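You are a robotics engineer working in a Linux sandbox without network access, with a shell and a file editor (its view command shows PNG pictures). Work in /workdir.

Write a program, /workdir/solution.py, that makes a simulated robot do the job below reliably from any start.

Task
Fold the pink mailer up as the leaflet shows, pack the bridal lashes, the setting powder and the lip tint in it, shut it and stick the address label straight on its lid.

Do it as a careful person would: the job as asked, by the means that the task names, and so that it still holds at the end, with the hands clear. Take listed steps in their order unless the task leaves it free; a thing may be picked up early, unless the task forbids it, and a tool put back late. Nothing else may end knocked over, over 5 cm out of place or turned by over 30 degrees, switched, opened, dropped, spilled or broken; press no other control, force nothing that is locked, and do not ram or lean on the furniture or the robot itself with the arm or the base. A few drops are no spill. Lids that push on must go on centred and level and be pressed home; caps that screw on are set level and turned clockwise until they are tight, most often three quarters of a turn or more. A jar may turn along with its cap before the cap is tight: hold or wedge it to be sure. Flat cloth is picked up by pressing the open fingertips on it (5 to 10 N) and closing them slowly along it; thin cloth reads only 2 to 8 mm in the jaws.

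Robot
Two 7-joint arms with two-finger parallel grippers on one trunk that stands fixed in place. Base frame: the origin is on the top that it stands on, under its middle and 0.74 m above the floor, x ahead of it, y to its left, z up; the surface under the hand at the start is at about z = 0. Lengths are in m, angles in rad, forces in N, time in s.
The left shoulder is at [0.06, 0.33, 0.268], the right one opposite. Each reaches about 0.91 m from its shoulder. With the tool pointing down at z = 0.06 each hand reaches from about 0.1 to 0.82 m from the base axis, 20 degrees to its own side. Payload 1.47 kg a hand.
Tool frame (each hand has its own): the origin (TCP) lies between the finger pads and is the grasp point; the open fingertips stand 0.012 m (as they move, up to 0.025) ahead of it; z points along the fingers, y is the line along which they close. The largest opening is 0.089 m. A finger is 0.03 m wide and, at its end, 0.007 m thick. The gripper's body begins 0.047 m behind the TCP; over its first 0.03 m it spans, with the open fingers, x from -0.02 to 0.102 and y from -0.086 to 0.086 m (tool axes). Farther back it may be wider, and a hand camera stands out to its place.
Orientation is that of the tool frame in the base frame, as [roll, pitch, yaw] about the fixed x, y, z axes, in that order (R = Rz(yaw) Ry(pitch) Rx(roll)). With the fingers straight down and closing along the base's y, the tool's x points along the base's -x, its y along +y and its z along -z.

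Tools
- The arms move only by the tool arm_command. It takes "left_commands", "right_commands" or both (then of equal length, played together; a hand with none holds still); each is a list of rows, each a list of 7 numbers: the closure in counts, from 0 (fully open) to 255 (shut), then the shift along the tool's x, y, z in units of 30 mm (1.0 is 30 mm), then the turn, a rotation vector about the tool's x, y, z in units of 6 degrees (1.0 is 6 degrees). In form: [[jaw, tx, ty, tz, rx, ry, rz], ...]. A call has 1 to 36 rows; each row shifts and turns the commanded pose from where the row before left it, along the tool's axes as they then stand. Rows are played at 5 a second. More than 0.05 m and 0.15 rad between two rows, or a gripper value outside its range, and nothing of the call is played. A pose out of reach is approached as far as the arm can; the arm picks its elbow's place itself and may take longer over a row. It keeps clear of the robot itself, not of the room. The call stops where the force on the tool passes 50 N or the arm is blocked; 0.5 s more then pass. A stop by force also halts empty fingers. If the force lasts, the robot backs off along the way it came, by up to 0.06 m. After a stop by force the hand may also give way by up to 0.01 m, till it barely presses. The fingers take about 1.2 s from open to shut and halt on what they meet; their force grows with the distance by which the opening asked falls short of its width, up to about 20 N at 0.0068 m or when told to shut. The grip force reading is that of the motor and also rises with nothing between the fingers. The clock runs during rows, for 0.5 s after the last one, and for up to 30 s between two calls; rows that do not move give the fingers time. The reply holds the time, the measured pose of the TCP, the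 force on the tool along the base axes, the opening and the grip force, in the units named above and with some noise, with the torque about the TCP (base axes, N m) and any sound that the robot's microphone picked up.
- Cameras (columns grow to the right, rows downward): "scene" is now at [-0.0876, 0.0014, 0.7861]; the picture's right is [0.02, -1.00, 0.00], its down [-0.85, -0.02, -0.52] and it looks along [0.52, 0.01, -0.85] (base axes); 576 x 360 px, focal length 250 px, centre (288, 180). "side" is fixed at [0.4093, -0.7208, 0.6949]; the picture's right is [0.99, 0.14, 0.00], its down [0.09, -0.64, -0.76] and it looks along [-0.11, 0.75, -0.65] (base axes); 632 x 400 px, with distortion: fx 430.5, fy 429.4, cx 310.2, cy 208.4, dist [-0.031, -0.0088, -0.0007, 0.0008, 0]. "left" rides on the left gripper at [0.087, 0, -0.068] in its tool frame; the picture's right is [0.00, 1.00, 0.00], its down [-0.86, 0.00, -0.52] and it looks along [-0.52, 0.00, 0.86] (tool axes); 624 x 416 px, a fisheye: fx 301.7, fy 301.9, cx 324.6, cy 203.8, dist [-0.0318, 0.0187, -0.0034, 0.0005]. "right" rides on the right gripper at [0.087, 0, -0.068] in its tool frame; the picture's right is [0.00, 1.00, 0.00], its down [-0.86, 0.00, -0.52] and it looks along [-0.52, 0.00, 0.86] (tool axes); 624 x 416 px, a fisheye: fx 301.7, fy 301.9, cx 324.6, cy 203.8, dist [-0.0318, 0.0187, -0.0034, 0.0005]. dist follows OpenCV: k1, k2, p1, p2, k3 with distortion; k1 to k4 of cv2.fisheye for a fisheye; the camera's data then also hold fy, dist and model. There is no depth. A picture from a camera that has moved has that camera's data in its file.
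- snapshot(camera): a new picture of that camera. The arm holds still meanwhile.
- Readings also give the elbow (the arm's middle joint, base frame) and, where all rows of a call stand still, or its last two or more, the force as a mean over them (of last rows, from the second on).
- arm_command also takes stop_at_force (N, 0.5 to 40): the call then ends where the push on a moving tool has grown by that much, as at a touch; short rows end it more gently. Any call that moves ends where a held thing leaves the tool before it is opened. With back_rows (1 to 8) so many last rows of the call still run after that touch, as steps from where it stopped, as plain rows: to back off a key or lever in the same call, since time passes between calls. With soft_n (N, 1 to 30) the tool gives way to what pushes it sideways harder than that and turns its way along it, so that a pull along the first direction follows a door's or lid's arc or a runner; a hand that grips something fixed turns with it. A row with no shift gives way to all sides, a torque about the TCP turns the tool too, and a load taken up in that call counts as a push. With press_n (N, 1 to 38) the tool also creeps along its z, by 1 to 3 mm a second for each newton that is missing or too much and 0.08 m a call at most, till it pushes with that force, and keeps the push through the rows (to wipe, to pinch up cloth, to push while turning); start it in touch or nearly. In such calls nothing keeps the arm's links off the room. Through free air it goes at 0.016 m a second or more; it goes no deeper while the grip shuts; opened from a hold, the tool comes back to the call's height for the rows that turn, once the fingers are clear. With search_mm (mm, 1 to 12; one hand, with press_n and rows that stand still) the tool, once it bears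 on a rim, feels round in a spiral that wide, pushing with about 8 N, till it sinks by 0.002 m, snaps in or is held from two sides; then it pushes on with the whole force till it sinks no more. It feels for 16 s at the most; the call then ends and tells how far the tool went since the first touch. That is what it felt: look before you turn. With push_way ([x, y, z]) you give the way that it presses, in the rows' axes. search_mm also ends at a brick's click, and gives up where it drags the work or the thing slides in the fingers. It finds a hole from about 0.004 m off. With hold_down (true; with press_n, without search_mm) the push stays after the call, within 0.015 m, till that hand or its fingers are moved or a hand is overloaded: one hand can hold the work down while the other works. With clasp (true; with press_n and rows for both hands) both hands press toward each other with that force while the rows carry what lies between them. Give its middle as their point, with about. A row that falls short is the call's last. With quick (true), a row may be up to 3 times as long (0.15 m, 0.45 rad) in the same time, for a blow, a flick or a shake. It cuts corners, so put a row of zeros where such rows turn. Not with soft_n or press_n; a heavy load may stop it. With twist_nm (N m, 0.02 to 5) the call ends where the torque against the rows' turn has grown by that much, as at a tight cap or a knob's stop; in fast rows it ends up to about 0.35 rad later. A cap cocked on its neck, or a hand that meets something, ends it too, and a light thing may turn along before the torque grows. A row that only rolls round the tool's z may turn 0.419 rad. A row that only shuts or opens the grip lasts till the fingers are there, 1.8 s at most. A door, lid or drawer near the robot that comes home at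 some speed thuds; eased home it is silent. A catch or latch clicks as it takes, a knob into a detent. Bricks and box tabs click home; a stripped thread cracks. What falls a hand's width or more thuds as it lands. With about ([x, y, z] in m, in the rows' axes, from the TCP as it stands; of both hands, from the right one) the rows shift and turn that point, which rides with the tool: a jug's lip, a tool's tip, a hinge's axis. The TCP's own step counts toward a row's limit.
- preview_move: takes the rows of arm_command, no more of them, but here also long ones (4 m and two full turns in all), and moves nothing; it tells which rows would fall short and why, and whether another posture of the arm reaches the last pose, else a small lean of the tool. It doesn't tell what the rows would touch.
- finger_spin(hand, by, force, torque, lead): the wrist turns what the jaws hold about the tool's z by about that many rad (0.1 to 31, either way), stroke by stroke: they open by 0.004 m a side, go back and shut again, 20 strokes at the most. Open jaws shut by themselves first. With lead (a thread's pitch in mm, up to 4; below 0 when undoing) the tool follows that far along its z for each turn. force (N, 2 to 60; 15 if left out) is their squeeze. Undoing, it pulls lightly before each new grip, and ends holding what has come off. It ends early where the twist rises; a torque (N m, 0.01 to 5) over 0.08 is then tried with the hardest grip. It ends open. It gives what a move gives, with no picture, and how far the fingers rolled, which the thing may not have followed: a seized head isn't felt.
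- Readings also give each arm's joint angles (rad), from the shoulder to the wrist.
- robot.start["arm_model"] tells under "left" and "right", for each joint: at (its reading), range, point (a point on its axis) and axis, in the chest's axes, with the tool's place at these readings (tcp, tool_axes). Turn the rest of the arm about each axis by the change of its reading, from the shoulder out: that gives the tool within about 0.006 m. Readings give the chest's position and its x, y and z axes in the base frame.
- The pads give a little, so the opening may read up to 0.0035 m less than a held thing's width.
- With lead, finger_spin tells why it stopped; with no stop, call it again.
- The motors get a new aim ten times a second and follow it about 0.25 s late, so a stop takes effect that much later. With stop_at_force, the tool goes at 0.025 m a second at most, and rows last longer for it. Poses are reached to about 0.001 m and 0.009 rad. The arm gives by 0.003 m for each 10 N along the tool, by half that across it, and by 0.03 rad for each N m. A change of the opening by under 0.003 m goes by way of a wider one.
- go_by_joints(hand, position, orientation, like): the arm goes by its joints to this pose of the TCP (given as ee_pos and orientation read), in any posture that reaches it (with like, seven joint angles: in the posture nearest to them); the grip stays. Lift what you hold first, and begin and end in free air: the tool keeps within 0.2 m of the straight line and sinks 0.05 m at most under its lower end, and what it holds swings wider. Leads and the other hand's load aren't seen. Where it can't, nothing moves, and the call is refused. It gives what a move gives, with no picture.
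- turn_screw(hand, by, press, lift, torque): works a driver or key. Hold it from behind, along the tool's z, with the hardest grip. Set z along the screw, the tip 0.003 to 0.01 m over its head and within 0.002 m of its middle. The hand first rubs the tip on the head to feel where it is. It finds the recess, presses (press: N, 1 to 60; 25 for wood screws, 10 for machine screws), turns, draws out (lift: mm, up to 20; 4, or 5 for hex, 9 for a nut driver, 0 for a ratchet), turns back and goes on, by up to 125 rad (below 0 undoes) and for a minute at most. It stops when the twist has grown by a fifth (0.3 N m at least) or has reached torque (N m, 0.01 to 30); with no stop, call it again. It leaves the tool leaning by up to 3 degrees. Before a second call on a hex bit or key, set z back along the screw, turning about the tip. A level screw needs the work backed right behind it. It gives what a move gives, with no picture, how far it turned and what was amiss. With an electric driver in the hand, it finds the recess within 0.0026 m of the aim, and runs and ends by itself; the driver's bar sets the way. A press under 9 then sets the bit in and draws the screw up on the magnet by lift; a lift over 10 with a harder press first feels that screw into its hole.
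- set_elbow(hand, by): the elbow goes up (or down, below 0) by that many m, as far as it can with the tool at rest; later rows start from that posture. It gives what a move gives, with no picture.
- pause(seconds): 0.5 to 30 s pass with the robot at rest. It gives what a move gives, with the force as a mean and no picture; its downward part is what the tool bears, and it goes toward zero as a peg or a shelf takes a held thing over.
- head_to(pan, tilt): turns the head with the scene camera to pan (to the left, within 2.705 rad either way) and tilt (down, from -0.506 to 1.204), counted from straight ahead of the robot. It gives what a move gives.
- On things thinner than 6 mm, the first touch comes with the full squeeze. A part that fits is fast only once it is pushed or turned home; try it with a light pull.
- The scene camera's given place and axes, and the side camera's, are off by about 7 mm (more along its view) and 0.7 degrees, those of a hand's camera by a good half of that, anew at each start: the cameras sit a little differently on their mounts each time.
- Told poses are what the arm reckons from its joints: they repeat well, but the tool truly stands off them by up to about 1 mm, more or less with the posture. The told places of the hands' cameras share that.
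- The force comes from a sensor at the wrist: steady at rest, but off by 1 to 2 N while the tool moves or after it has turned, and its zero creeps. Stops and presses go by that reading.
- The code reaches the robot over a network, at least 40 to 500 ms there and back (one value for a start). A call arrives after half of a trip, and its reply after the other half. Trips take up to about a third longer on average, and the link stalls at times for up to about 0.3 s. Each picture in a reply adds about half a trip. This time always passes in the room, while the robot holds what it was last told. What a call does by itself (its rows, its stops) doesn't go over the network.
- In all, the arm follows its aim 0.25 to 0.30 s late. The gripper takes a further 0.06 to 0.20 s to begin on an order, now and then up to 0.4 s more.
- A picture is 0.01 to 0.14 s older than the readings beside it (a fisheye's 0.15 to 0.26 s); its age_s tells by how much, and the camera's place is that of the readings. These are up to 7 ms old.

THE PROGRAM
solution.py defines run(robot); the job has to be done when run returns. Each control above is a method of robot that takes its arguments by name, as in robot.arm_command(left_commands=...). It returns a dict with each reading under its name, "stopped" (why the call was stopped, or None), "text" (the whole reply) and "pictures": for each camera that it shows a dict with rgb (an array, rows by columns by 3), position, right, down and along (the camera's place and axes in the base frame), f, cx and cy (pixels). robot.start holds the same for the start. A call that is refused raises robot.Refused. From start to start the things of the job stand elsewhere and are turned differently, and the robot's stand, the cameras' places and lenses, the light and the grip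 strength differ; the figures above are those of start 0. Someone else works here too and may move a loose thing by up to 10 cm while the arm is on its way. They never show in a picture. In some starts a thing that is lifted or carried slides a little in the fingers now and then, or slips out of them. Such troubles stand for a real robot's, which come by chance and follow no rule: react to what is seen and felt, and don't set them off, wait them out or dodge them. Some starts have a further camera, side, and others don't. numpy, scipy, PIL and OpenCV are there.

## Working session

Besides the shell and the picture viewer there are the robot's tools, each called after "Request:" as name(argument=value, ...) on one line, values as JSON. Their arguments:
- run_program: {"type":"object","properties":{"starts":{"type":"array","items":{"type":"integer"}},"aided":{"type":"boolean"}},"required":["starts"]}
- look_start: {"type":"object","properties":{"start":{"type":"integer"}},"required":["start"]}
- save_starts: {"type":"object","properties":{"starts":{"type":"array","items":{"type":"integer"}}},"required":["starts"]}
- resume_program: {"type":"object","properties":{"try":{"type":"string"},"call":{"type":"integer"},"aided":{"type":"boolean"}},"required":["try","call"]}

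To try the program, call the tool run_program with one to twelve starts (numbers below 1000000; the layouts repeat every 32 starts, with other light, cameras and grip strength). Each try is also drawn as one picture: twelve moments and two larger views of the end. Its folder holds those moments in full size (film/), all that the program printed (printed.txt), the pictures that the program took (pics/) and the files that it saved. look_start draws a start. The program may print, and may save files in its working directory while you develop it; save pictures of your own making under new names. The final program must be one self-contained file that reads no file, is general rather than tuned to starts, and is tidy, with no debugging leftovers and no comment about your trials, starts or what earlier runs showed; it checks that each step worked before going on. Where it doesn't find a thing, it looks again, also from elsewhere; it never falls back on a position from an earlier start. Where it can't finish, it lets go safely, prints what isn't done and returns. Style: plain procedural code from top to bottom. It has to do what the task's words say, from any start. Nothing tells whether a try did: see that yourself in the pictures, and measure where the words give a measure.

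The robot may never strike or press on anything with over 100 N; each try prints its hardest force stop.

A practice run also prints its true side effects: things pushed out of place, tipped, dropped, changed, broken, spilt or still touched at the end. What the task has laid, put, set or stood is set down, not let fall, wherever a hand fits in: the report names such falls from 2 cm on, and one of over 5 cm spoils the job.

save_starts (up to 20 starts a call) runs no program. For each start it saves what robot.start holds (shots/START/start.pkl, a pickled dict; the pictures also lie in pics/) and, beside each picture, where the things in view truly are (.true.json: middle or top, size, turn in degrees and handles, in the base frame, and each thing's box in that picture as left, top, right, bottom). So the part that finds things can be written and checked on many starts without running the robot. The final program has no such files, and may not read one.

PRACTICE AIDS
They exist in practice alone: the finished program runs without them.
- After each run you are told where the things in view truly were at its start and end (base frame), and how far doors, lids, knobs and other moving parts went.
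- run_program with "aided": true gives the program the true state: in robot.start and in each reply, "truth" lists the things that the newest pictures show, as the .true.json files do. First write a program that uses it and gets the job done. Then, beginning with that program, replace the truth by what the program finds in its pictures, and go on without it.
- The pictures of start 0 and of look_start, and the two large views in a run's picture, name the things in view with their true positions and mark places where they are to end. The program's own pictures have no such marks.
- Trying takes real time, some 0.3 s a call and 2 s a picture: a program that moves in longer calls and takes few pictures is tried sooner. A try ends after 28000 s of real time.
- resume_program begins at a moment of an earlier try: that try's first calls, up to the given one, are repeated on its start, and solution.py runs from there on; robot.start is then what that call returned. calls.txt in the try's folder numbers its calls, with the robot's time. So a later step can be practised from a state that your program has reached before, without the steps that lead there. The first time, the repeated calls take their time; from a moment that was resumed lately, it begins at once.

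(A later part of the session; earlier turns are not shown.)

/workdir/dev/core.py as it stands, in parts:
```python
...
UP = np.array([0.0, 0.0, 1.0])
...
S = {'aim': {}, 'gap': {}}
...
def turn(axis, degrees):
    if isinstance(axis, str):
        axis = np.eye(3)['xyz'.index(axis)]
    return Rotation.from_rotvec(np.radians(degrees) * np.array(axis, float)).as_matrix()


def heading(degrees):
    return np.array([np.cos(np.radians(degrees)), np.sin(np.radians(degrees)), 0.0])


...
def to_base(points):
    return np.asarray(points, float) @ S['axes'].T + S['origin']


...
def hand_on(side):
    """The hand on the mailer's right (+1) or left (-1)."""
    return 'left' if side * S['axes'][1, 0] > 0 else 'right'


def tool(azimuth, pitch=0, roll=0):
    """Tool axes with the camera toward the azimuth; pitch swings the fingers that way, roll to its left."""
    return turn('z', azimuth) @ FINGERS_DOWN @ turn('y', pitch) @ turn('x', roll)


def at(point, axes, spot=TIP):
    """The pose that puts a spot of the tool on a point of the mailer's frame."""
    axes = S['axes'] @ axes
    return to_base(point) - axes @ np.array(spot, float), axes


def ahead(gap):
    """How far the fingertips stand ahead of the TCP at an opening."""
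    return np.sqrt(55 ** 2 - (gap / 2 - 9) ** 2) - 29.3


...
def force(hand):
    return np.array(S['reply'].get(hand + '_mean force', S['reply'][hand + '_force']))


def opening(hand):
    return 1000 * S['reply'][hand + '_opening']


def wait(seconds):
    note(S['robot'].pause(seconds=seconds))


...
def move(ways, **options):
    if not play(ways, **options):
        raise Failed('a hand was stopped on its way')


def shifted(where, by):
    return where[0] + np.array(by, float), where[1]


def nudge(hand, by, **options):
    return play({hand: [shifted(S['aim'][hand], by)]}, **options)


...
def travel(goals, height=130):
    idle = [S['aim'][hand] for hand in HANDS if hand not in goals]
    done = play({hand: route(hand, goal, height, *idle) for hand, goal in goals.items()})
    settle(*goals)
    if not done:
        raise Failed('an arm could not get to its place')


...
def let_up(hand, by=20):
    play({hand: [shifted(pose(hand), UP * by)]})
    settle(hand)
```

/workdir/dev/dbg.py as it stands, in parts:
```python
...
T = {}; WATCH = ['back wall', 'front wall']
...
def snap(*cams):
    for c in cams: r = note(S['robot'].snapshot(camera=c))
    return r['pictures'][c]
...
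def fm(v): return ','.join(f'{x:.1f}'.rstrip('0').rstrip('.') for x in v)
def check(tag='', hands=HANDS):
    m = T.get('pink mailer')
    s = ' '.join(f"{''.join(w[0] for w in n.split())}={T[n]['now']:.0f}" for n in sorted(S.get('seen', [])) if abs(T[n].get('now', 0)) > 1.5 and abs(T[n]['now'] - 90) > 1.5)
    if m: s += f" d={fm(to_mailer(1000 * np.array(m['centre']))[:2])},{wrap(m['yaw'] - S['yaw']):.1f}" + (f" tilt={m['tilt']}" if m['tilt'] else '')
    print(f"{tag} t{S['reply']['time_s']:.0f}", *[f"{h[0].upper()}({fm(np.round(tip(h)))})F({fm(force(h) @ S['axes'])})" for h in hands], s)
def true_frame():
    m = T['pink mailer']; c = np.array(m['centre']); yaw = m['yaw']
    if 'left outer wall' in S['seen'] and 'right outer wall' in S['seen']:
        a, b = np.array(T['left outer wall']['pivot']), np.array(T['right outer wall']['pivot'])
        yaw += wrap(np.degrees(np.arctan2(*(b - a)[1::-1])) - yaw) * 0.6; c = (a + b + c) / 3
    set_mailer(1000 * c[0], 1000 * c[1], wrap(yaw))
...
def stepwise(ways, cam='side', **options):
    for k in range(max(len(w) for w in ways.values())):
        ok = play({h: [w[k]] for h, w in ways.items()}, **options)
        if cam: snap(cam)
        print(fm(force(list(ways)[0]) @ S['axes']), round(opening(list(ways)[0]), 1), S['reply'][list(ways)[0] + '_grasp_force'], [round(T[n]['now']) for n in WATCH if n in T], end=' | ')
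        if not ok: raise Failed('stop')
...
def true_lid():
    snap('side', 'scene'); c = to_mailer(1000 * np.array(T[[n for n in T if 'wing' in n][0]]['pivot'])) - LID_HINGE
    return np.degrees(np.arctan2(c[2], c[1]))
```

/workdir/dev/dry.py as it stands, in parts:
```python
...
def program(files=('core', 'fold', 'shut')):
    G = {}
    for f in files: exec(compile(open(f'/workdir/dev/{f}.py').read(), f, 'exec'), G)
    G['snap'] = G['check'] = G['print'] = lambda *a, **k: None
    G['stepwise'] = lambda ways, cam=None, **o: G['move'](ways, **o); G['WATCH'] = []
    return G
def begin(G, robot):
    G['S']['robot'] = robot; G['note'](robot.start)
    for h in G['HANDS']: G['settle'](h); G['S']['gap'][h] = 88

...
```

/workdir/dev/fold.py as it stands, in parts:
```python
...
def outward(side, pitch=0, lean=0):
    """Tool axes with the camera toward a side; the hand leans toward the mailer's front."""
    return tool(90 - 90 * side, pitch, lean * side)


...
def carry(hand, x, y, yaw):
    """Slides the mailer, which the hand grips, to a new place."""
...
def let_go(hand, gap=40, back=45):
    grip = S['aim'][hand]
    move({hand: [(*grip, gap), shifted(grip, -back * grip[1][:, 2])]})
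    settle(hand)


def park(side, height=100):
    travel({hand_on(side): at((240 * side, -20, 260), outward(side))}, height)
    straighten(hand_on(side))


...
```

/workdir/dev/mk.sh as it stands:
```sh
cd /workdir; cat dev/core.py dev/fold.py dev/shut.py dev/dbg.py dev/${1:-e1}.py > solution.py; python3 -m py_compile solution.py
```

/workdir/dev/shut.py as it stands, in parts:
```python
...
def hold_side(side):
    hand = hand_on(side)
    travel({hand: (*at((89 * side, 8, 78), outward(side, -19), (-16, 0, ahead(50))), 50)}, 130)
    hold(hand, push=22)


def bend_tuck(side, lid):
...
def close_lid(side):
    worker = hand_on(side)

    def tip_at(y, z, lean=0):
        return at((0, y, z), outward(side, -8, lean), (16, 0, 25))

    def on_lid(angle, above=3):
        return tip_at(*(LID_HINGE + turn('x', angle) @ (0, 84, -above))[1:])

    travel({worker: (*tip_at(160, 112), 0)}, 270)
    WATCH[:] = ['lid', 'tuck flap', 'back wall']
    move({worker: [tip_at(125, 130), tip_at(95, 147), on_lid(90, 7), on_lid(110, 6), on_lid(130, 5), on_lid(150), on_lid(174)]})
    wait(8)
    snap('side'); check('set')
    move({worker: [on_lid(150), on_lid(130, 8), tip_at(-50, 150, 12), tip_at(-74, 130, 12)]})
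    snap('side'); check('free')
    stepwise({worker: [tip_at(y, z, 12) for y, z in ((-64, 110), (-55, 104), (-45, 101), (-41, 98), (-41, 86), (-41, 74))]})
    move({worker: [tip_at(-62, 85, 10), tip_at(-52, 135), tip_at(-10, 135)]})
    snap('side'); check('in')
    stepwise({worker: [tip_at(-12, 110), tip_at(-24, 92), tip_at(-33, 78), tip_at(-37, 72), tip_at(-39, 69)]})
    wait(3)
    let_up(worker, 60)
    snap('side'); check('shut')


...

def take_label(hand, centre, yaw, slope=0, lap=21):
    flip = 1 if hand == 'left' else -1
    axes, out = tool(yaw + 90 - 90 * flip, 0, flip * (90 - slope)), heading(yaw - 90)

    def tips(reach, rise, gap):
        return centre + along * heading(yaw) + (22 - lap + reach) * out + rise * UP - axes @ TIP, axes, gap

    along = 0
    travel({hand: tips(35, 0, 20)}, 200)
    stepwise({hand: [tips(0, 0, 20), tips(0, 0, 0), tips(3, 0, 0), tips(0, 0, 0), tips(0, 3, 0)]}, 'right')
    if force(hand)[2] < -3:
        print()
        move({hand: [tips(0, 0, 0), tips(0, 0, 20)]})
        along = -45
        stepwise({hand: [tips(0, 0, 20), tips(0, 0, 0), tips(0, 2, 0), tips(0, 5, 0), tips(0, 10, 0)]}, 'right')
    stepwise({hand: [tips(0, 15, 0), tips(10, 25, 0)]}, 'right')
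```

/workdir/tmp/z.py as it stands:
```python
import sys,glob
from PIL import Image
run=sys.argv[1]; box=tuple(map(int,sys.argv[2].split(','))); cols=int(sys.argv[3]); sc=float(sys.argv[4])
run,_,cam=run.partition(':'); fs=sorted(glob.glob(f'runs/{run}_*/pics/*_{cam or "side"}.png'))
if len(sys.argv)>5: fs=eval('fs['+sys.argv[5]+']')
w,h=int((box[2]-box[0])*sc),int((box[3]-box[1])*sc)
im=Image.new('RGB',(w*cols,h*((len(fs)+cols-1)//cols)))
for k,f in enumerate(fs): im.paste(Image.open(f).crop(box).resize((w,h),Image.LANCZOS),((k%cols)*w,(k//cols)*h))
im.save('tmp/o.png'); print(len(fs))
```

Request:
resume_program(try="069_start0", call=224, aided=true)

```text
start 0: the program ran to its end; ended at 491 s after 30 calls; force stops 0; side effects: gift label is still touched; picture: runs/074_start0/film.png
truly, at the start (base frame, m): pink mailer middle [0.304, 0.05, 0.002], turned 94.0 degrees; bridal lashes middle [0.377, -0.289, 0.013], turned 89.0 degrees; pink mailer inside top [0.3, 0.05, 0.003], turned 94.0 degrees; setting powder middle [0.221, -0.285, 0.013], turned 89.0 degrees; lip tint middle [0.299, -0.287, 0.014], turned 89.0 degrees; address label middle [0.313, 0.386, 0.076], turned 79.0 degrees; pink mailer right front ear middle [0.381, 0.168, 0.002], turned to -0.0 degrees (shut 90.0, open 0.0); pink mailer front wall middle [0.39, 0.056, 0.002], turned to 0.0 degrees (shut 90.0, open 0.0); pink mailer right outer wall middle [0.296, 0.178, 0.002], turned to -0.0 degrees (shut 90.0, open 0.0); order tray middle [0.297, -0.287, 0.006], turned 89.0 degrees; pink mailer right wall top middle [0.294, 0.215, 0.002], turned to -0.0 degrees (shut 90.0, open 0.0); pink mailer left inner wall middle [0.317, -0.152, 0.002], turned to -0.0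 degrees (shut 90.0, open 0.0); pink mailer right inner wall middle [0.291, 0.252, 0.002], turned to -0.0 degrees (shut 90.0, open 0.0); pink mailer left front ear middle [0.396, -0.057, 0.002], turned to -0.0 degrees (shut 90.0, open 0.0); pink mailer left wall top middle [0.315, -0.116, 0.002], turned to -0.0 degrees (shut 90.0, open 0.0); pink mailer right back ear middle [0.213, 0.157, 0.002], turned to 0.0 degrees (shut 90.0, open 0.0)
truly, at the end (base frame, m): address label middle [0.323, 0.383, 0.097], turned 79.0 degrees; label feeder middle [0.253, 0.397, 0.038], turned 80.0 degrees; pink mailer right wall top middle [0.38, 0.09, 0.071], turned to 88.9 degrees (shut 90.0, open 0.0); pink mailer right outer wall middle [0.38, 0.093, 0.036], turned to 89.6 degrees (shut 90.0, open 0.0); pink mailer right inner wall middle [0.38, 0.086, 0.037], turned to 90.5 degrees (shut 90.0, open 0.0); pink mailer right lid wing middle [0.377, 0.076, 0.044], turned to 102.5 degrees (shut 90.0, open 0.0); pink mailer back wall middle [0.328, 0.0, 0.036], turned to 89.8 degrees (shut 90.0, open 0.0); pink mailer lid middle [0.378, 0.0, 0.069], turned to 92.0 degrees (shut 90.0, open 0.0); pink mailer front wall middle [0.431, -0.001, 0.036], turned to 89.1 degrees (shut 90.0, open 0.0); pink mailer left wall top middle [0.378, -0.09, 0.071], turned to 88.4 degrees (shut 90.0, open 0.0); pink mailer left inner wall middle [0.378, -0.087, 0.037], turned to 91.0 degrees (shut 90.0, open 0.0); pink mailer left outer wall middle [0.378, -0.094, 0.036], turned to 89.6 degrees (shut 90.0, open 0.0); folded shorts middle [0.06, 0.655, 0.008], turned -180.0 degrees; folded shorts middle [0.06, 0.648, 0.024], turned 180.0 degrees
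truly, parts that move: pink mailer right front ear turns from 90 (shut) to 0 (open) degrees: -0 at the start, -0 to -0 on the way, -0 at the end; pink mailer front wall turns from 90 (shut) to 0 (open) degrees: 0 at the start, 0 to 89.1 on the way, 89.1 at the end; pink mailer right outer wall turns from 90 (shut) to 0 (open) degrees: -0 at the start, -0 to 89.6 on the way, 89.6 at the end; pink mailer right wall top turns from 90 (shut) to 0 (open) degrees: -0 at the start, -0 to 88.9 on the way, 88.9 at the end; pink mailer left inner wall turns from 90 (shut) to 0 (open) degrees: -0 at the start, -0 to 91 on the way, 91 at the end; pink mailer right inner wall turns from 90 (shut) to 0 (open) degrees: -0 at the start, -0 to 90.5 on the way, 90.5 at the end; pink mailer left front ear turns from 90 (shut) to 0 (open) degrees: -0 at the start, -0 to 89.4 on the way, 89.4 at the end; pink mailer left wall top turns from 90 (shut) to 0 (open) degrees: -0 at the start, -0 to 88.4 on the way, 88.4 at the end
0.7,-0.2,0.6 19.5 0.1 [] | 0.5,0.1,0.6 0.3 15.3 [] | -3.1,6.5,0.8 0.3 15.6 [] | -2.3,-0,0.8 0.3 15.4 [] | -1.8,0.1,-4.7 0.3 16.1 [] | 
1.2,0,0.8 20.1 0.1 [] | 1.1,0.2,0.7 0.3 15.4 [] | 1.3,2.4,-5.8 0.7 16.2 [] | 0.8,0,0.7 0.3 15.4 [] | 0.9,-0.1,0.8 0.3 15.9 [] | 0.7,0,0.9 0.3 15.5 [] | 0.8,0.1,0.7 0.3 15.4 [] | {'name': 'address label', 'centre': [0.323, 0.383, 0.097], 'size': [0.089, 0.044, 0.0], 'yaw': 79.0, 'tilt': 8, 'foot_top_z': [0.092, 0.102]} [0.269, 0.904, -0.209, 1.635, -0.066, 2.173, 1.372]
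```

```bash
cd /workdir && python3 tmp/z.py 074:right 210,170,450,310 4 1.55
```

```text
12
```

View /workdir/tmp/o.png

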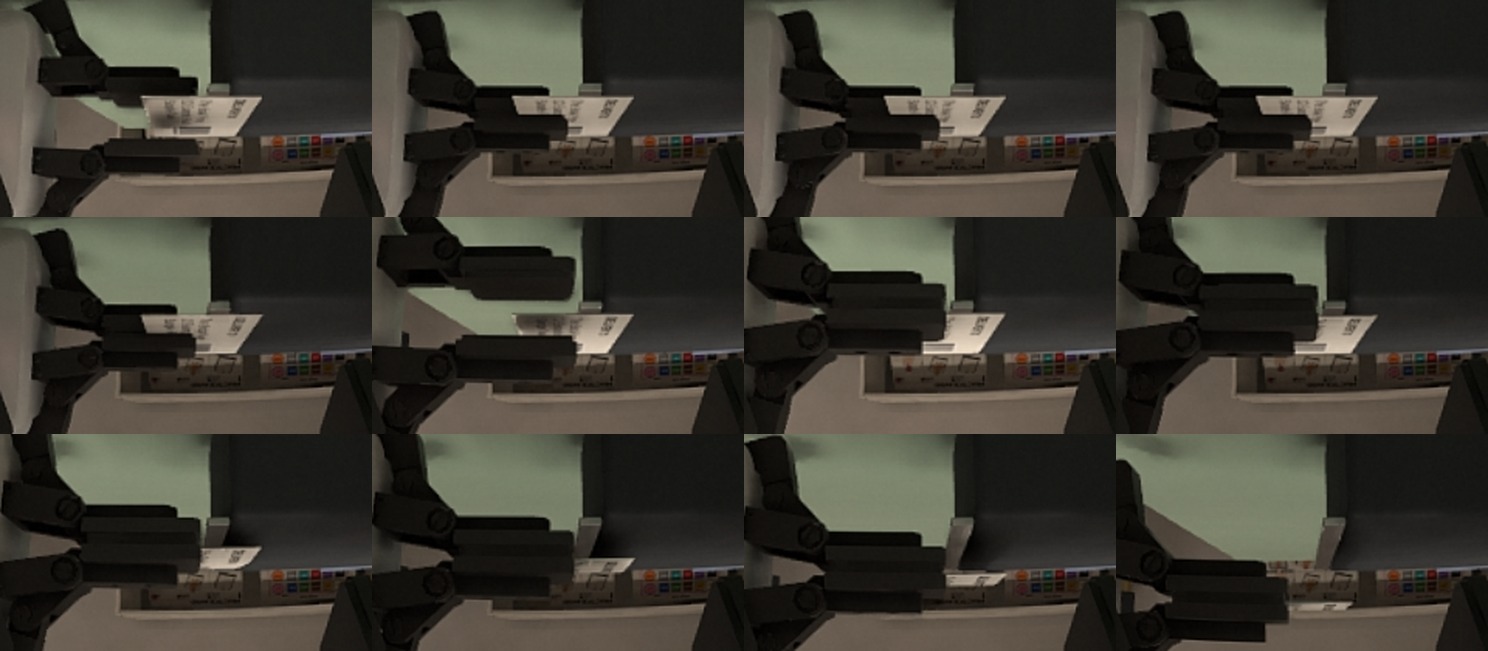

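```bash
cd /workdir && python3 - <<'E'
s=open('dev/shut.py').read()
a=s.index("def take_label")
s=s[:a]+'''def label_grip(side, centre, yaw, droop=0):
    """The pose of a level hand on one end of a label's free edge; droop swings the other end down."""
    axes = tool(yaw + 90 - 90 * side, 0, 90 * side) @ turn('z', -droop * side)
    return centre + 29.5 * side * heading(yaw) - axes @ (-15, 0, 28), axes


def take_label(side, centre, yaw):
    hand, grip = hand_on(side), label_grip(side, centre, yaw)
    travel({hand: (*shifted(grip, 35 * heading(yaw - 90)), 20)}, 200)
    move({hand: [grip, (*grip, 0)]})
    nudge(hand, 12 * UP, step=3)
    print(fm(force(hand)), opening(hand))


def stick_label(side):
    holder, presser = hand_on(side), hand_on(-side)

    def over(height, droop):
        return label_grip(side, to_base((0, 4, 72 + height)), S['yaw'], droop)

    def on_label(x, z):
        return at((x * side, 4, z), outward(-side), (0, 0, ahead(20)))

    travel({holder: over(45, 10)}, 200)
    travel({presser: (*on_label(-35, 135), 20)}, 150)
    wait(0.5); snap(presser, 'side'); print(T['address label'])
    move({holder: [over(16, 10)]}, step=6)
    snap(presser, 'side'); print(T['address label']); check('laid')
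    move({presser: [on_label(-35, 80)]})
    move({presser: [on_label(-35, 72)]}, step=2, press_n=6, hold_down=True)
    snap(presser, 'side'); check('pressed')
    move({holder: [(*over(20, 10), 8)]})
    stepwise({holder: [shifted(over(20, 10), S['axes'] @ (side * k, 0, 0)) for k in (0, 2, 5, 10, 25)]}, presser)
    nudge(holder, S['axes'] @ (60 * side, -20, 40))
    print(T['address label'])
    stepwise({presser: [on_label(x, 69) for x in (-15, 10, 35)]}, presser, step=5, press_n=6)
    let_up(presser, 60)
    snap(presser, 'side'); print(T['address label']); check('stuck')
'''
s=s.replace("stepwise({worker: [tip_at(y, z, 12)","move({worker: [tip_at(y, z, 12)").replace("(-41, 74))]})","(-41, 74))]}, step=8)").replace("stepwise({worker: [tip_at(-12","move({worker: [tip_at(-12").replace("tip_at(-39, 69)]})","tip_at(-39, 69)]}, step=12)")
open('dev/shut.py','w').write(s)
E
cat > dev/e2.py <<'E'

def trial(robot):
    begin(robot); snap('left'); true_frame(); carry('right', 310, 30, 100); lid = true_lid(); true_frame()
    bend_tuck(1, lid)
    hold_side(1); let_go('right', 24); close_lid(-1); let_up('left'); park(1); park(-1); snap('side', 'scene'); true_frame()
    t = T['address label']
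    take_label(1, 1000 * np.array(t['centre']), t['yaw'])
    stick_label(1); park(-1); snap('side', 'scene'); check('end')
E
sh dev/mk.sh e2; python3 - <<'E'
import sys; sys.path.insert(0,'/workdir/dev')
from dry import *
G=program()
for s in (1,-1):
    p,R=G['label_grip'](s,np.zeros(3),90,10); print(p.round(1),R.round(2))
E
```

```text
[28.  44.3  2.6] [[ 0.    0.   -1.  ]
 [ 0.98  0.17  0.  ]
 [ 0.17 -0.98 -0.  ]]
[ 28.  -44.3   2.6] [[-0.   -0.   -1.  ]
 [-0.98  0.17  0.  ]
 [ 0.17  0.98 -0.  ]]
```

Request:
resume_program(try="065_start0", call=169, aided=true)

```text
start 0: the program ran to its end; ended at 497 s after 74 calls; force stops 0; side effects: none; picture: runs/075_start0/film.png
truly, at the start (base frame, m): pink mailer middle [0.304, 0.05, 0.002], turned 94.0 degrees; bridal lashes middle [0.377, -0.289, 0.013], turned 89.0 degrees; pink mailer inside top [0.3, 0.05, 0.003], turned 94.0 degrees; setting powder middle [0.221, -0.285, 0.013], turned 89.0 degrees; lip tint middle [0.299, -0.287, 0.014], turned 89.0 degrees; address label middle [0.313, 0.386, 0.076], turned 79.0 degrees; pink mailer right front ear middle [0.381, 0.168, 0.002], turned to -0.0 degrees (shut 90.0, open 0.0); pink mailer front wall middle [0.39, 0.056, 0.002], turned to 0.0 degrees (shut 90.0, open 0.0); pink mailer right outer wall middle [0.296, 0.178, 0.002], turned to -0.0 degrees (shut 90.0, open 0.0); order tray middle [0.297, -0.287, 0.006], turned 89.0 degrees; pink mailer right wall top middle [0.294, 0.215, 0.002], turned to -0.0 degrees (shut 90.0, open 0.0); pink mailer left inner wall middle [0.317, -0.152, 0.002], turned to -0.0 degrees (shut 90.0, open 0.0); pink mailer right inner wall middle [0.291, 0.252, 0.002], turned to -0.0 degrees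 (shut 90.0, open 0.0); pink mailer left front ear middle [0.396, -0.057, 0.002], turned to -0.0 degrees (shut 90.0, open 0.0); pink mailer left wall top middle [0.315, -0.116, 0.002], turned to -0.0 degrees (shut 90.0, open 0.0); pink mailer right back ear middle [0.213, 0.157, 0.002], turned to 0.0 degrees (shut 90.0, open 0.0)
truly, at the end (base frame, m): pink mailer middle [0.306, 0.046, 0.002], turned 103.0 degrees; bridal lashes middle [0.303, 0.046, 0.029], turned -78.0 degrees; pink mailer inside top [0.302, 0.045, 0.003], turned 103.0 degrees; setting powder middle [0.302, 0.045, 0.012], turned 102.0 degrees; lip tint middle [0.3, 0.07, 0.046], turned -78.0 degrees; address label middle [0.3, 0.082, 0.056], turned 104.0 degrees; pink mailer right wall top middle [0.286, 0.134, 0.071], turned to 89.0 degrees (shut 90.0, open 0.0); pink mailer right outer wall middle [0.285, 0.137, 0.036], turned to 89.6 degrees (shut 90.0, open 0.0); pink mailer right inner wall middle [0.287, 0.13, 0.037], turned to 90.4 degrees (shut 90.0, open 0.0); pink mailer right lid wing middle [0.22, 0.105, 0.124], turned to 102.4 degrees (shut 90.0, open 0.0); pink mailer right back ear middle [0.254, 0.126, 0.037], turned to 89.5 degrees (shut 90.0, open 0.0); pink mailer front wall middle [0.355, 0.057, 0.036], turned to 91.1 degrees (shut 90.0, open 0.0); pink mailer lid middle [0.217, 0.026, 0.109], turned to -32.0 degrees (shut 90.0, open 0.0); pink mailer back wall middle [0.252, 0.033, 0.036], turned to 83.4 degrees (shut 90.0, open 0.0); pink mailer left wall top middle [0.325, -0.042, 0.071], turned to 88.8 degrees (shut 90.0, open 0.0); pink mailer left lid wing middle [0.253, -0.044, 0.124], turned to 102.9 degrees (shut 90.0, open 0.0)
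truly, parts that move: pink mailer right front ear turns from 90 (shut) to 0 (open) degrees: -0 at the start, -0 to 91.1 on the way, 89.5 at the end; pink mailer front wall turns from 90 (shut) to 0 (open) degrees: 0 at the start, 0 to 91.1 on the way, 91.1 at the end; pink mailer right outer wall turns from 90 (shut) to 0 (open) degrees: -0 at the start, -0 to 90.4 on the way, 89.6 at the end; pink mailer right wall top turns from 90 (shut) to 0 (open) degrees: -0 at the start, -0 to 89.2 on the way, 89 at the end; pink mailer left inner wall turns from 90 (shut) to 0 (open) degrees: -0 at the start, -0 to 90.6 on the way, 90.6 at the end; pink mailer right inner wall turns from 90 (shut) to 0 (open) degrees: -0 at the start, -0 to 90.4 on the way, 90.4 at the end; pink mailer left front ear turns from 90 (shut) to 0 (open) degrees: -0 at the start, -0 to 89.5 on the way, 89.4 at the end; pink mailer left wall top turns from 90 (shut) to 0 (open) degrees: -0 at the start, -0 to 89.2 on the way, 88.8 at the end
0.0
tuck t407 L(21,133,115)F(0.9,-0.5,1) R(1,-53,40)F(0.4,0.6,0.8) bw=83 llw=103 l=-55 rlw=103 d=-0.2,-1,0.1 tilt=1
tuck t413 L(143,83,232)F(0.8,-0.5,-0.8) R(1,-53,40)F(0.7,0.6,1.1) bw=83 d=0,0,0.1 tilt=1
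set t435 L(101,4,64)F(4.9,0.1,21.2) R(16,-29,84)F(0.3,0.7,0.7) bw=83 l=-33 rlw=103 d=0.3,-4.1,0.1
free t437 L(101,4,65)F(2.9,0.9,21.2) R(17,-75,132)F(0.1,-0.2,1.1) bw=83 l=-33 rlw=103 d=0.3,-4.1,0.1
in t442 L(101,5,65)F(3,-0.2,21) R(17,-10,136)F(0.6,0.6,0.2) bw=83 llw=103 l=-33 rlw=103 d=-0.7,-3.9,0.1
shut t450 L(101,4,64)F(3.9,1,23) R(17,-41,130)F(-0.1,0.8,0.2) bw=83 llw=103 l=-33 rlw=103 d=-0.7,-3.9,0.1
   ! stopped in row 1 (left hand): the held thing left the tool; the commanded pose is now the measured one
-4.8,0.3,-12 3.6
{'name': 'address label', 'centre': [0.31, 0.031, 0.106], 'size': [0.089, 0.044, 0.0], 'yaw': 100.0, 'tilt': 18, 'foot_top_z': [0.093, 0.119]}
{'name': 'address label', 'centre': [0.313, 0.031, 0.082], 'size': [0.089, 0.044, 0.0], 'yaw': 101.0, 'tilt': 18, 'foot_top_z': [0.069, 0.094]}
laid t473 L(44,-1,94)F(0.7,-3.3,11.7) R(-34,5,136)F(0,0,0.5) bw=83 llw=103 l=-33 rlw=103 d=0.1,0.3,-0.1
pressed t477 L(44,-1,94)F(0.5,-3.1,11.7) R(-36,4,68)F(-0.1,0.3,1) bw=83 llw=103 l=-33 d=0.1,0.3,-0.1
-1.3,-3,8.7 6.3 0.0 [-33, -2, 83] | -3,-3.9,6.7 6.3 0.1 [-33, -2, 83] | -2.6,-3.8,5.8 6.3 0.1 [-33, -2, 83] | -1.9,-2.8,4.3 6.9 0.0 [-32, -2, 83] | -0.2,-2.1,1.7 7.6 0.0 [-32, -2, 83] | {'name': 'address label', 'centre': [0.309, 0.041, 0.056], 'size': [0.089, 0.044, 0.0], 'yaw': 103.0, 'tilt': 0, 'foot_top_z': [0.055, 0.056]}
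-1.7,0,3.7 20.1 0.0 [-32, -2, 83] | -0,0.5,0.8 20.1 0.1 [-32, -2, 83] | -0.7,-0.2,2.6 20.1 0.3 [-32, -2, 83] | {'name': 'address label', 'centre': [0.3, 0.082, 0.056], 'size': [0.089, 0.044, 0.0], 'yaw': 104.0, 'tilt': 0, 'foot_top_z': [0.056, 0.057]}
stuck t494 L(129,-19,135)F(0.2,-0.8,1.4) R(34,4,118)F(-0.2,0.2,0.6) bw=83 llw=103 l=-32 rlw=102 d=17,4.4,2.9
end t497 L(129,-19,135)F(-0,-0.6,1.3) R(-240,-20,261)F(0.2,-0,0.6) bw=83 l=-32 rlw=102 d=17,4.4,2.9
```

```bash
cd /workdir && python3 tmp/z.py 075:right 200,170,460,390 4 1.45
```

```text
12
```

View /workdir/tmp/o.png

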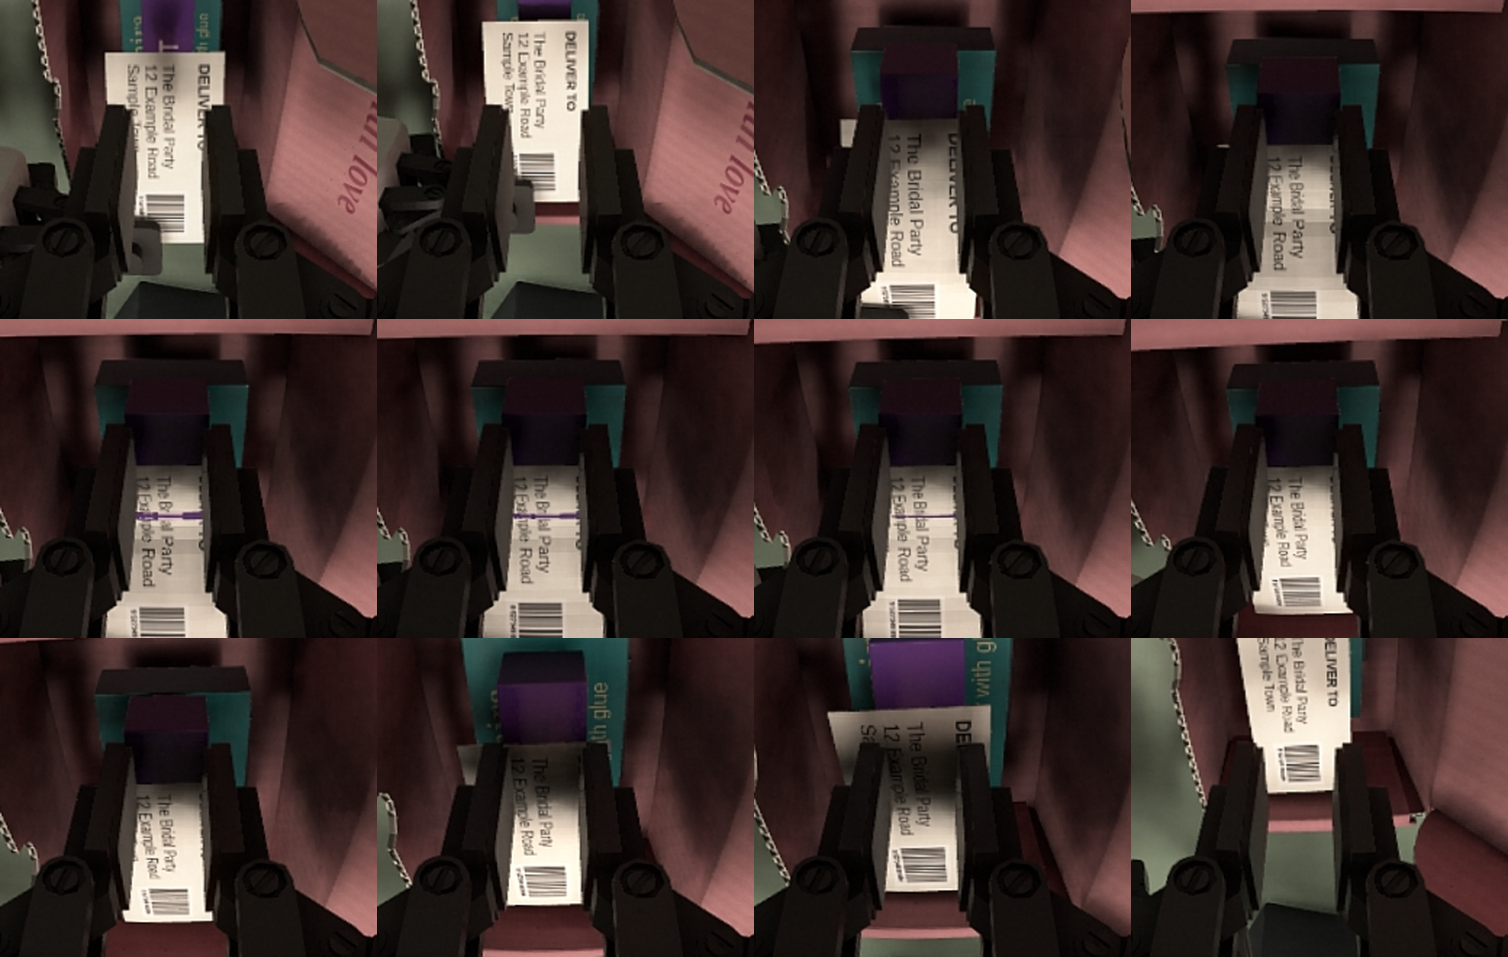

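```bash
cd /workdir && python3 - <<'E'
s=open('dev/dbg.py').read()
s=s.replace("    snap('side', 'scene'); c = to_mailer","    for n in [n for n in T if 'wing' in n]: del T[n]\n    snap('side', 'scene'); c = to_mailer")
open('dev/dbg.py','w').write(s)
E
cat > dev/e3.py <<'E'

def trial(robot):
    begin(robot); snap('left', 'scene'); true_frame(); WATCH[:] = []
    t = T['address label']; c, yaw = 1000 * np.array(t['centre']), t['yaw']
    grip = label_grip(1, c, yaw)
    travel({'left': (*shifted(grip, 35 * heading(yaw - 90)), 20)}, 200)
    move({'left': [grip, (*grip, 0)]})
    stepwise({'left': [label_grip(1, c + h * UP, yaw, d) for h, d in ((0, 0), (0.2, 2), (0.4, 4), (0.7, 7), (1, 10), (2, 14), (3, 18), (5, 20), (8, 20), (12, 20), (20, 20), (30, 20))]}, None)
    snap('scene'); print(T['address label'])
E
sh dev/mk.sh e3
```

```text
(no output)
```

Request:
resume_program(try="069_start0", call=224, aided=true)

```text
start 0: the program ran to its end; ended at 481 s after 17 calls; force stops 0; side effects: gift label is still touched; picture: runs/076_start0/film.png
truly, at the start (base frame, m): pink mailer middle [0.304, 0.05, 0.002], turned 94.0 degrees; bridal lashes middle [0.377, -0.289, 0.013], turned 89.0 degrees; pink mailer inside top [0.3, 0.05, 0.003], turned 94.0 degrees; setting powder middle [0.221, -0.285, 0.013], turned 89.0 degrees; lip tint middle [0.299, -0.287, 0.014], turned 89.0 degrees; address label middle [0.313, 0.386, 0.076], turned 79.0 degrees; pink mailer right front ear middle [0.381, 0.168, 0.002], turned to -0.0 degrees (shut 90.0, open 0.0); pink mailer front wall middle [0.39, 0.056, 0.002], turned to 0.0 degrees (shut 90.0, open 0.0); pink mailer right outer wall middle [0.296, 0.178, 0.002], turned to -0.0 degrees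 (shut 90.0, open 0.0); order tray middle [0.297, -0.287, 0.006], turned 89.0 degrees; pink mailer right wall top middle [0.294, 0.215, 0.002], turned to -0.0 degrees (shut 90.0, open 0.0); pink mailer left inner wall middle [0.317, -0.152, 0.002], turned to -0.0 degrees (shut 90.0, open 0.0); pink mailer right inner wall middle [0.291, 0.252, 0.002], turned to -0.0 degrees (shut 90.0, open 0.0); pink mailer left front ear middle [0.396, -0.057, 0.002], turned to -0.0 degrees (shut 90.0, open 0.0); pink mailer left wall top middle [0.315, -0.116, 0.002], turned to -0.0 degrees (shut 90.0, open 0.0); pink mailer right back ear middle [0.213, 0.157, 0.002], turned to 0.0 degrees (shut 90.0, open 0.0)
truly, at the end (base frame, m): address label middle [0.314, 0.389, 0.093], turned 80.0 degrees; label feeder middle [0.253, 0.397, 0.038], turned 79.0 degrees; pink mailer left wall top middle [0.378, -0.09, 0.071], turned to 88.4 degrees (shut 90.0, open 0.0); pink mailer left outer wall middle [0.378, -0.094, 0.036], turned to 89.6 degrees (shut 90.0, open 0.0); pink mailer left lid wing middle [0.375, -0.076, 0.044], turned to 103.0 degrees (shut 90.0, open 0.0); pink mailer left inner wall middle [0.378, -0.087, 0.037], turned to 91.0 degrees (shut 90.0, open 0.0); order tray middle [0.297, -0.287, 0.006], turned 89.0 degrees; pink mailer lid middle [0.378, 0.0, 0.069], turned to 92.0 degrees (shut 90.0, open 0.0); pink mailer right wall top middle [0.38, 0.09, 0.071], turned to 88.9 degrees (shut 90.0, open 0.0); pink mailer right outer wall middle [0.38, 0.093, 0.036], turned to 89.6 degrees (shut 90.0, open 0.0); pink mailer front wall middle [0.431, -0.001, 0.036], turned to 89.1 degrees (shut 90.0, open 0.0); pink mailer right inner wall middle [0.38, 0.086, 0.037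], turned to 90.5 degrees (shut 90.0, open 0.0); pink mailer back wall middle [0.328, 0.0, 0.036], turned to 89.8 degrees (shut 90.0, open 0.0); pink mailer right lid wing middle [0.377, 0.076, 0.044], turned to 102.5 degrees (shut 90.0, open 0.0); folded shorts middle [0.06, 0.655, 0.008], turned -180.0 degrees; folded shorts middle [0.06, 0.648, 0.024], turned 180.0 degrees
truly, parts that move: pink mailer right front ear turns from 90 (shut) to 0 (open) degrees: -0 at the start, -0 to -0 on the way, -0 at the end; pink mailer front wall turns from 90 (shut) to 0 (open) degrees: 0 at the start, 0 to 89.1 on the way, 89.1 at the end; pink mailer right outer wall turns from 90 (shut) to 0 (open) degrees: -0 at the start, -0 to 89.6 on the way, 89.6 at the end; pink mailer right wall top turns from 90 (shut) to 0 (open) degrees: -0 at the start, -0 to 88.9 on the way, 88.9 at the end; pink mailer left inner wall turns from 90 (shut) to 0 (open) degrees: -0 at the start, -0 to 91 on the way, 91 at the end; pink mailer right inner wall turns from 90 (shut) to 0 (open) degrees: -0 at the start, -0 to 90.5 on the way, 90.5 at the end; pink mailer left front ear turns from 90 (shut) to 0 (open) degrees: -0 at the start, -0 to 89.4 on the way, 89.4 at the end; pink mailer left wall top turns from 90 (shut) to 0 (open) degrees: -0 at the start, -0 to 88.4 on the way, 88.4 at the end
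-1,-0.5,0.7 0.3 15.2 [] | -0.1,2.4,0.8 0.3 15.4 [] | -1.8,0.5,0.5 0.3 15.7 [] | 1.6,0,1.1 0.3 15.8 [] | 1.7,0.3,1.9 0.3 15.5 [] | -0,0.3,3.2 0.3 15.5 [] | -0.1,0.7,2.9 0.3 15.2 [] | 0.8,0.4,0.6 0.3 15.1 [] | 0.7,0.6,0.8 0.3 15.3 [] | 0.9,0.5,0.7 0.3 15.2 [] | 1.1,0.5,0.6 0.3 15.4 [] | 0.6,0.6,0.9 0.3 15.7 [] | {'name': 'address label', 'centre': [0.314, 0.389, 0.093], 'size': [0.089, 0.044, 0.0], 'yaw': 80.0, 'tilt': 25, 'foot_top_z': [0.075, 0.111]}
```

```bash
cd /workdir && python3 - <<'E'
s=open('dev/shut.py').read()
s=s.replace("(-15, 0, 28), axes","(-15, 0, 33), axes")
s=s.replace("    nudge(hand, 12 * UP, step=3)\n","    move({hand: [label_grip(side, centre + rise * UP, yaw, droop) for rise, droop in ((0.5, 4), (1, 8), (2, 12), (3, 16), (5, 20), (40, 20))]}, step=5)\n")
s=s.replace("over(16, 10)","over(22, 10)").replace("over(20, 10)","over(26, 10)")
open('dev/shut.py','w').write(s)
E
sh dev/mk.sh e2
```

```text
(no output)
```

Request:
resume_program(try="065_start0", call=169, aided=true)

```text
start 0: the program crashed; ended at 391 s after 4 calls; force stops 0; side effects: gift front is still touched; picture: runs/077_start0/film.png
truly, at the start (base frame, m): pink mailer middle [0.304, 0.05, 0.002], turned 94.0 degrees; bridal lashes middle [0.377, -0.289, 0.013], turned 89.0 degrees; pink mailer inside top [0.3, 0.05, 0.003], turned 94.0 degrees; setting powder middle [0.221, -0.285, 0.013], turned 89.0 degrees; lip tint middle [0.299, -0.287, 0.014], turned 89.0 degrees; address label middle [0.313, 0.386, 0.076], turned 79.0 degrees; pink mailer right front ear middle [0.381, 0.168, 0.002], turned to -0.0 degrees (shut 90.0, open 0.0); pink mailer front wall middle [0.39, 0.056, 0.002], turned to 0.0 degrees (shut 90.0, open 0.0); pink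 mailer right outer wall middle [0.296, 0.178, 0.002], turned to -0.0 degrees (shut 90.0, open 0.0); order tray middle [0.297, -0.287, 0.006], turned 89.0 degrees; pink mailer right wall top middle [0.294, 0.215, 0.002], turned to -0.0 degrees (shut 90.0, open 0.0); pink mailer left inner wall middle [0.317, -0.152, 0.002], turned to -0.0 degrees (shut 90.0, open 0.0); pink mailer right inner wall middle [0.291, 0.252, 0.002], turned to -0.0 degrees (shut 90.0, open 0.0); pink mailer left front ear middle [0.396, -0.057, 0.002], turned to -0.0 degrees (shut 90.0, open 0.0); pink mailer left wall top middle [0.315, -0.116, 0.002], turned to -0.0 degrees (shut 90.0, open 0.0); pink mailer right back ear middle [0.213, 0.157, 0.002], turned to 0.0 degrees (shut 90.0, open 0.0)
truly, at the end (base frame, m): pink mailer middle [0.309, 0.03, 0.002], turned 100.0 degrees; bridal lashes middle [0.305, 0.03, 0.029], turned -80.0 degrees; pink mailer inside top [0.305, 0.03, 0.003], turned 100.0 degrees; setting powder middle [0.305, 0.03, 0.012], turned 100.0 degrees; lip tint middle [0.306, 0.029, 0.047], turned -80.0 degrees; address label middle [0.313, 0.386, 0.076], turned 79.0 degrees; pink mailer front wall middle [0.36, 0.039, 0.036], turned to 89.3 degrees (shut 90.0, open 0.0); pink mailer left front ear middle [0.353, -0.053, 0.035], turned to 89.5 degrees (shut 90.0, open 0.0); pink mailer left inner wall middle [0.324, -0.055, 0.037], turned to 90.2 degrees (shut 90.0, open 0.0); pink mailer left wall top middle [0.324, -0.058, 0.071], turned to 89.2 degrees (shut 90.0, open 0.0); pink mailer left outer wall middle [0.325, -0.062, 0.036], turned to 89.6 degrees (shut 90.0, open 0.0); pink mailer back wall middle [0.258, 0.021, 0.036], turned to 90.1 degrees (shut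 90.0, open 0.0); pink mailer right inner wall middle [0.294, 0.115, 0.037], turned to 90.2 degrees (shut 90.0, open 0.0); pink mailer right wall top middle [0.293, 0.119, 0.071], turned to 89.2 degrees (shut 90.0, open 0.0); pink mailer right outer wall middle [0.292, 0.122, 0.036], turned to 89.6 degrees (shut 90.0, open 0.0); pink mailer right back ear middle [0.265, 0.114, 0.035], turned to 89.5 degrees (shut 90.0, open 0.0)
truly, parts that move: pink mailer right front ear turns from 90 (shut) to 0 (open) degrees: -0 at the start, -0 to -0 on the way, -0 at the end; pink mailer front wall turns from 90 (shut) to 0 (open) degrees: 0 at the start, 0 to 89.3 on the way, 89.3 at the end; pink mailer right outer wall turns from 90 (shut) to 0 (open) degrees: -0 at the start, -0 to 89.6 on the way, 89.6 at the end; pink mailer right wall top turns from 90 (shut) to 0 (open) degrees: -0 at the start, -0 to 89.2 on the way, 89.2 at the end; pink mailer left inner wall turns from 90 (shut) to 0 (open) degrees: -0 at the start, -0 to 90.2 on the way, 90.2 at the end; pink mailer right inner wall turns from 90 (shut) to 0 (open) degrees: -0 at the start, -0 to 90.2 on the way, 90.2 at the end; pink mailer left front ear turns from 90 (shut) to 0 (open) degrees: -0 at the start, -0 to 89.5 on the way, 89.5 at the end; pink mailer left wall top turns from 90 (shut) to 0 (open) degrees: -0 at the start, -0 to 89.2 on the way, 89.2 at the end
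Traceback (most recent call last):
  File "solution.py", line 657, in run
    try: _run(robot)
         ~~~~^^^^^^^
  File "solution.py", line 639, in run
    try: trial(robot)
         ~~~~~^^^^^^^
  File "solution.py", line 666, in trial
    begin(robot); snap('left'); true_frame(); carry('right', 310, 30, 100); lid = true_lid(); true_frame()
                                                                                  ~~~~~~~~^^
  File "solution.py", line 662, in true_lid
    snap('side', 'scene'); c = to_mailer(1000 * np.array(T[[n for n in T if 'wing' in n][0]]['pivot'])) - LID_HINGE
                                                           ~~~~~~~~~~~~~~~~~~~~~~~~~~~~~^^^
IndexError: list index out of range
```

```bash
cd /workdir && python3 tmp/z.py 077:right 200,170,460,390 4 1.45
```

```text
Traceback (most recent call last):
AttributeError: '_idat' object has no attribute 'fileno'

During handling of the above exception, another exception occurred:

Traceback (most recent call last):
  File "/workdir/tmp/z.py", line 9, in <module>
    im.save('tmp/o.png'); print(len(fs))
    ~~~~~~~^^^^^^^^^^^^^
ValueError: cannot write empty image
```

View /workdir/tmp/o.png

```bash
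cd /workdir && sed -i "s/carry('right', 310, 30, 100); lid = true_lid(); true_frame()/lid = true_lid(); carry('right', 310, 30, 100)/" dev/e2.py; sh dev/mk.sh e2
```

```text
(no output)
```

Request:
resume_program(try="065_start0", call=169, aided=true)

```text
start 0: the program ran to its end; ended at 496 s after 74 calls; force stops 0; side effects: none; picture: runs/078_start0/film.png
truly, at the start (base frame, m): pink mailer middle [0.304, 0.05, 0.002], turned 94.0 degrees; bridal lashes middle [0.377, -0.289, 0.013], turned 89.0 degrees; pink mailer inside top [0.3, 0.05, 0.003], turned 94.0 degrees; setting powder middle [0.221, -0.285, 0.013], turned 89.0 degrees; lip tint middle [0.299, -0.287, 0.014], turned 89.0 degrees; address label middle [0.313, 0.386, 0.076], turned 79.0 degrees; pink mailer right front ear middle [0.381, 0.168, 0.002], turned to -0.0 degrees (shut 90.0, open 0.0); pink mailer front wall middle [0.39, 0.056, 0.002], turned to 0.0 degrees (shut 90.0, open 0.0); pink mailer right outer wall middle [0.296, 0.178, 0.002], turned to -0.0 degrees (shut 90.0, open 0.0); order tray middle [0.297, -0.287, 0.006], turned 89.0 degrees; pink mailer right wall top middle [0.294, 0.215, 0.002], turned to -0.0 degrees (shut 90.0, open 0.0); pink mailer left inner wall middle [0.317, -0.152, 0.002], turned to -0.0 degrees (shut 90.0, open 0.0); pink mailer right inner wall middle [0.291, 0.252, 0.002], turned to -0.0 degrees (shut 90.0, open 0.0); pink mailer left front ear middle [0.396, -0.057, 0.002], turned to -0.0 degrees (shut 90.0, open 0.0); pink mailer left wall top middle [0.315, -0.116, 0.002], turned to -0.0 degrees (shut 90.0, open 0.0); pink mailer right back ear middle [0.213, 0.157, 0.002], turned to 0.0 degrees (shut 90.0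, open 0.0)
truly, at the end (base frame, m): pink mailer middle [0.301, 0.086, 0.002], turned 99.0 degrees; pink mailer inside top [0.297, 0.085, 0.003], turned 99.0 degrees; lip tint middle [0.299, 0.085, 0.047], turned -81.0 degrees; address label middle [0.298, 0.092, 0.07], turned 103.0 degrees; pink mailer right wall top middle [0.287, 0.175, 0.071], turned to 89.0 degrees (shut 90.0, open 0.0); pink mailer right lid wing middle [0.287, 0.161, 0.044], turned to 102.4 degrees (shut 90.0, open 0.0); pink mailer lid middle [0.301, 0.086, 0.068], turned to 91.6 degrees (shut 90.0, open 0.0); pink mailer right inner wall middle [0.287, 0.171, 0.037], turned to 90.4 degrees (shut 90.0, open 0.0); pink mailer right outer wall middle [0.286, 0.178, 0.036], turned to 89.6 degrees (shut 90.0, open 0.0); pink mailer front wall middle [0.353, 0.095, 0.036], turned to 89.2 degrees (shut 90.0, open 0.0); pink mailer tuck flap middle [0.35, 0.094, 0.035], turned to 88.0 degrees (shut 90.0, open 0.0); pink mailer back wall middle [0.251, 0.078, 0.036], turned to 91.0 degrees (shut 90.0, open 0.0); pink mailer left wall top middle [0.316, -0.003, 0.071], turned to 88.1 degrees (shut 90.0, open 0.0); pink mailer left lid wing middle [0.312, 0.01, 0.044], turned to 102.9 degrees (shut 90.0, open 0.0); pink mailer left inner wall middle [0.315, 0.001, 0.037], turned to 91.3 degrees (shut 90.0, open 0.0); pink mailer left outer wall middle [0.316, -0.006, 0.036], turned to 89.6 degrees (shut 90.0, open 0.0)
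truly, parts that move: pink mailer right front ear turns from 90 (shut) to 0 (open) degrees: -0 at the start, -0 to -0 on the way, -0 at the end; pink mailer front wall turns from 90 (shut) to 0 (open) degrees: 0 at the start, 0 to 89.3 on the way, 89.2 at the end; pink mailer right outer wall turns from 90 (shut) to 0 (open) degrees: -0 at the start, -0 to 90.4 on the way, 89.6 at the end; pink mailer right wall top turns from 90 (shut) to 0 (open) degrees: -0 at the start, -0 to 89.2 on the way, 89 at the end; pink mailer left inner wall turns from 90 (shut) to 0 (open) degrees: -0 at the start, -0 to 91.3 on the way, 91.3 at the end; pink mailer right inner wall turns from 90 (shut) to 0 (open) degrees: -0 at the start, -0 to 90.4 on the way, 90.4 at the end; pink mailer left front ear turns from 90 (shut) to 0 (open) degrees: -0 at the start, -0 to 89.5 on the way, 89.4 at the end; pink mailer left wall top turns from 90 (shut) to 0 (open) degrees: -0 at the start, -0 to 89.2 on the way, 88.1 at the end
4.3
tuck t407 L(20,135,117)F(0.5,3.3,6.7) R(0,-53,40)F(-0,-1.9,0.8) bw=86 llw=103 l=-72 rlw=103 tf=115 d=0,0,0.0
tuck t412 L(143,84,233)F(0.9,-0.4,-1.1) R(0,-52,40)F(0.8,1.2,0.9) bw=88 l=-39 d=0.2,1,0.0
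set t433 L(101,7,64)F(2.7,3.2,21.4) R(16,-29,84)F(-0.3,0.2,2.4) llw=103 l=82 rlw=102 tf=67 d=-1,0.2,0.0
free t435 L(102,6,65)F(2.5,3.2,21.3) R(17,-74,132)F(0.7,0.3,0.9) llw=103 l=50 rlw=102 tf=67 d=-1,0.2,0.0
in t440 L(102,6,65)F(3.1,3,21.4) R(17,-11,137)F(0.2,0.8,0.3) bw=83 llw=103 l=71 rlw=102 tf=98 d=-1,0.2,0.0
shut t448 L(102,6,65)F(2.9,2.5,20.9) R(18,-40,131)F(0.5,0.4,0.4) llw=103 lwt=88 l=92 rlw=102 tf=88 d=-1,0.2,0.0
   ! stopped in row 1 (left hand): the held thing left the tool; the commanded pose is now the measured one
-0.8,0.7,0.6 0.3
{'name': 'address label', 'centre': [0.309, 0.029, 0.107], 'size': [0.089, 0.044, 0.0], 'yaw': 102.0, 'tilt': 18, 'foot_top_z': [0.094, 0.119]}
{'name': 'address label', 'centre': [0.308, 0.03, 0.084], 'size': [0.089, 0.044, 0.0], 'yaw': 102.0, 'tilt': 18, 'foot_top_z': [0.071, 0.097]}
laid t472 L(44,-3,97)F(0.2,-0.7,1.2) R(-35,4,135)F(-0.2,-0.1,0.5) llw=103 lwt=88 rlw=102 tf=88 d=0,-0,0.1
pressed t475 L(44,-4,97)F(-1.3,-1.9,-0.3) R(-34,3,72)F(-1.3,2.5,10.3) llw=103 lwt=88 l=92 rlw=102 tf=88 d=1,-0.2,0.1
0.3,-1.3,1.2 7.9 0.0 [92, 88, 91] | 0.2,-1,1.1 7.9 0.0 [92, 88, 91] | 0.1,-0.7,1.4 7.9 0.1 [92, 88, 91] | 0.3,-0.8,1.2 7.9 0.1 [92, 88, 91] | 0.3,-0.8,1.3 7.9 0.0 [92, 88, 91] | {'name': 'address label', 'centre': [0.306, 0.036, 0.07], 'size': [0.089, 0.044, 0.0], 'yaw': 104.0, 'tilt': 3, 'foot_top_z': [0.069, 0.072]}
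-3,-0.2,6.1 20.1 0.0 [92, 88, 91] | -2.7,-0.2,5.8 20.1 0.2 [92, 88, 91] | -2.6,0.1,6.1 20.1 0.5 [92, 88, 91] | {'name': 'address label', 'centre': [0.298, 0.092, 0.07], 'size': [0.089, 0.044, 0.0], 'yaw': 103.0, 'tilt': 3, 'foot_top_z': [0.069, 0.071]}
stuck t492 L(129,-23,141)F(0.3,-0.8,1.4) R(33,5,133)F(-0.3,0.2,0.2) llw=103 lwt=88 l=92 rlw=102 tf=88 d=57.7,-1,-0.9
end t495 L(129,-23,141)F(0.3,-0.6,1.4) R(-240,-21,261)F(-0.1,0,0.6) llw=103 lwt=88 l=92 rlw=102 tf=88 d=57.7,-1,-0.9
```

```bash
cd /workdir && python3 tmp/z.py 078:right 200,170,460,390 4 1.45
```

```text
12
```

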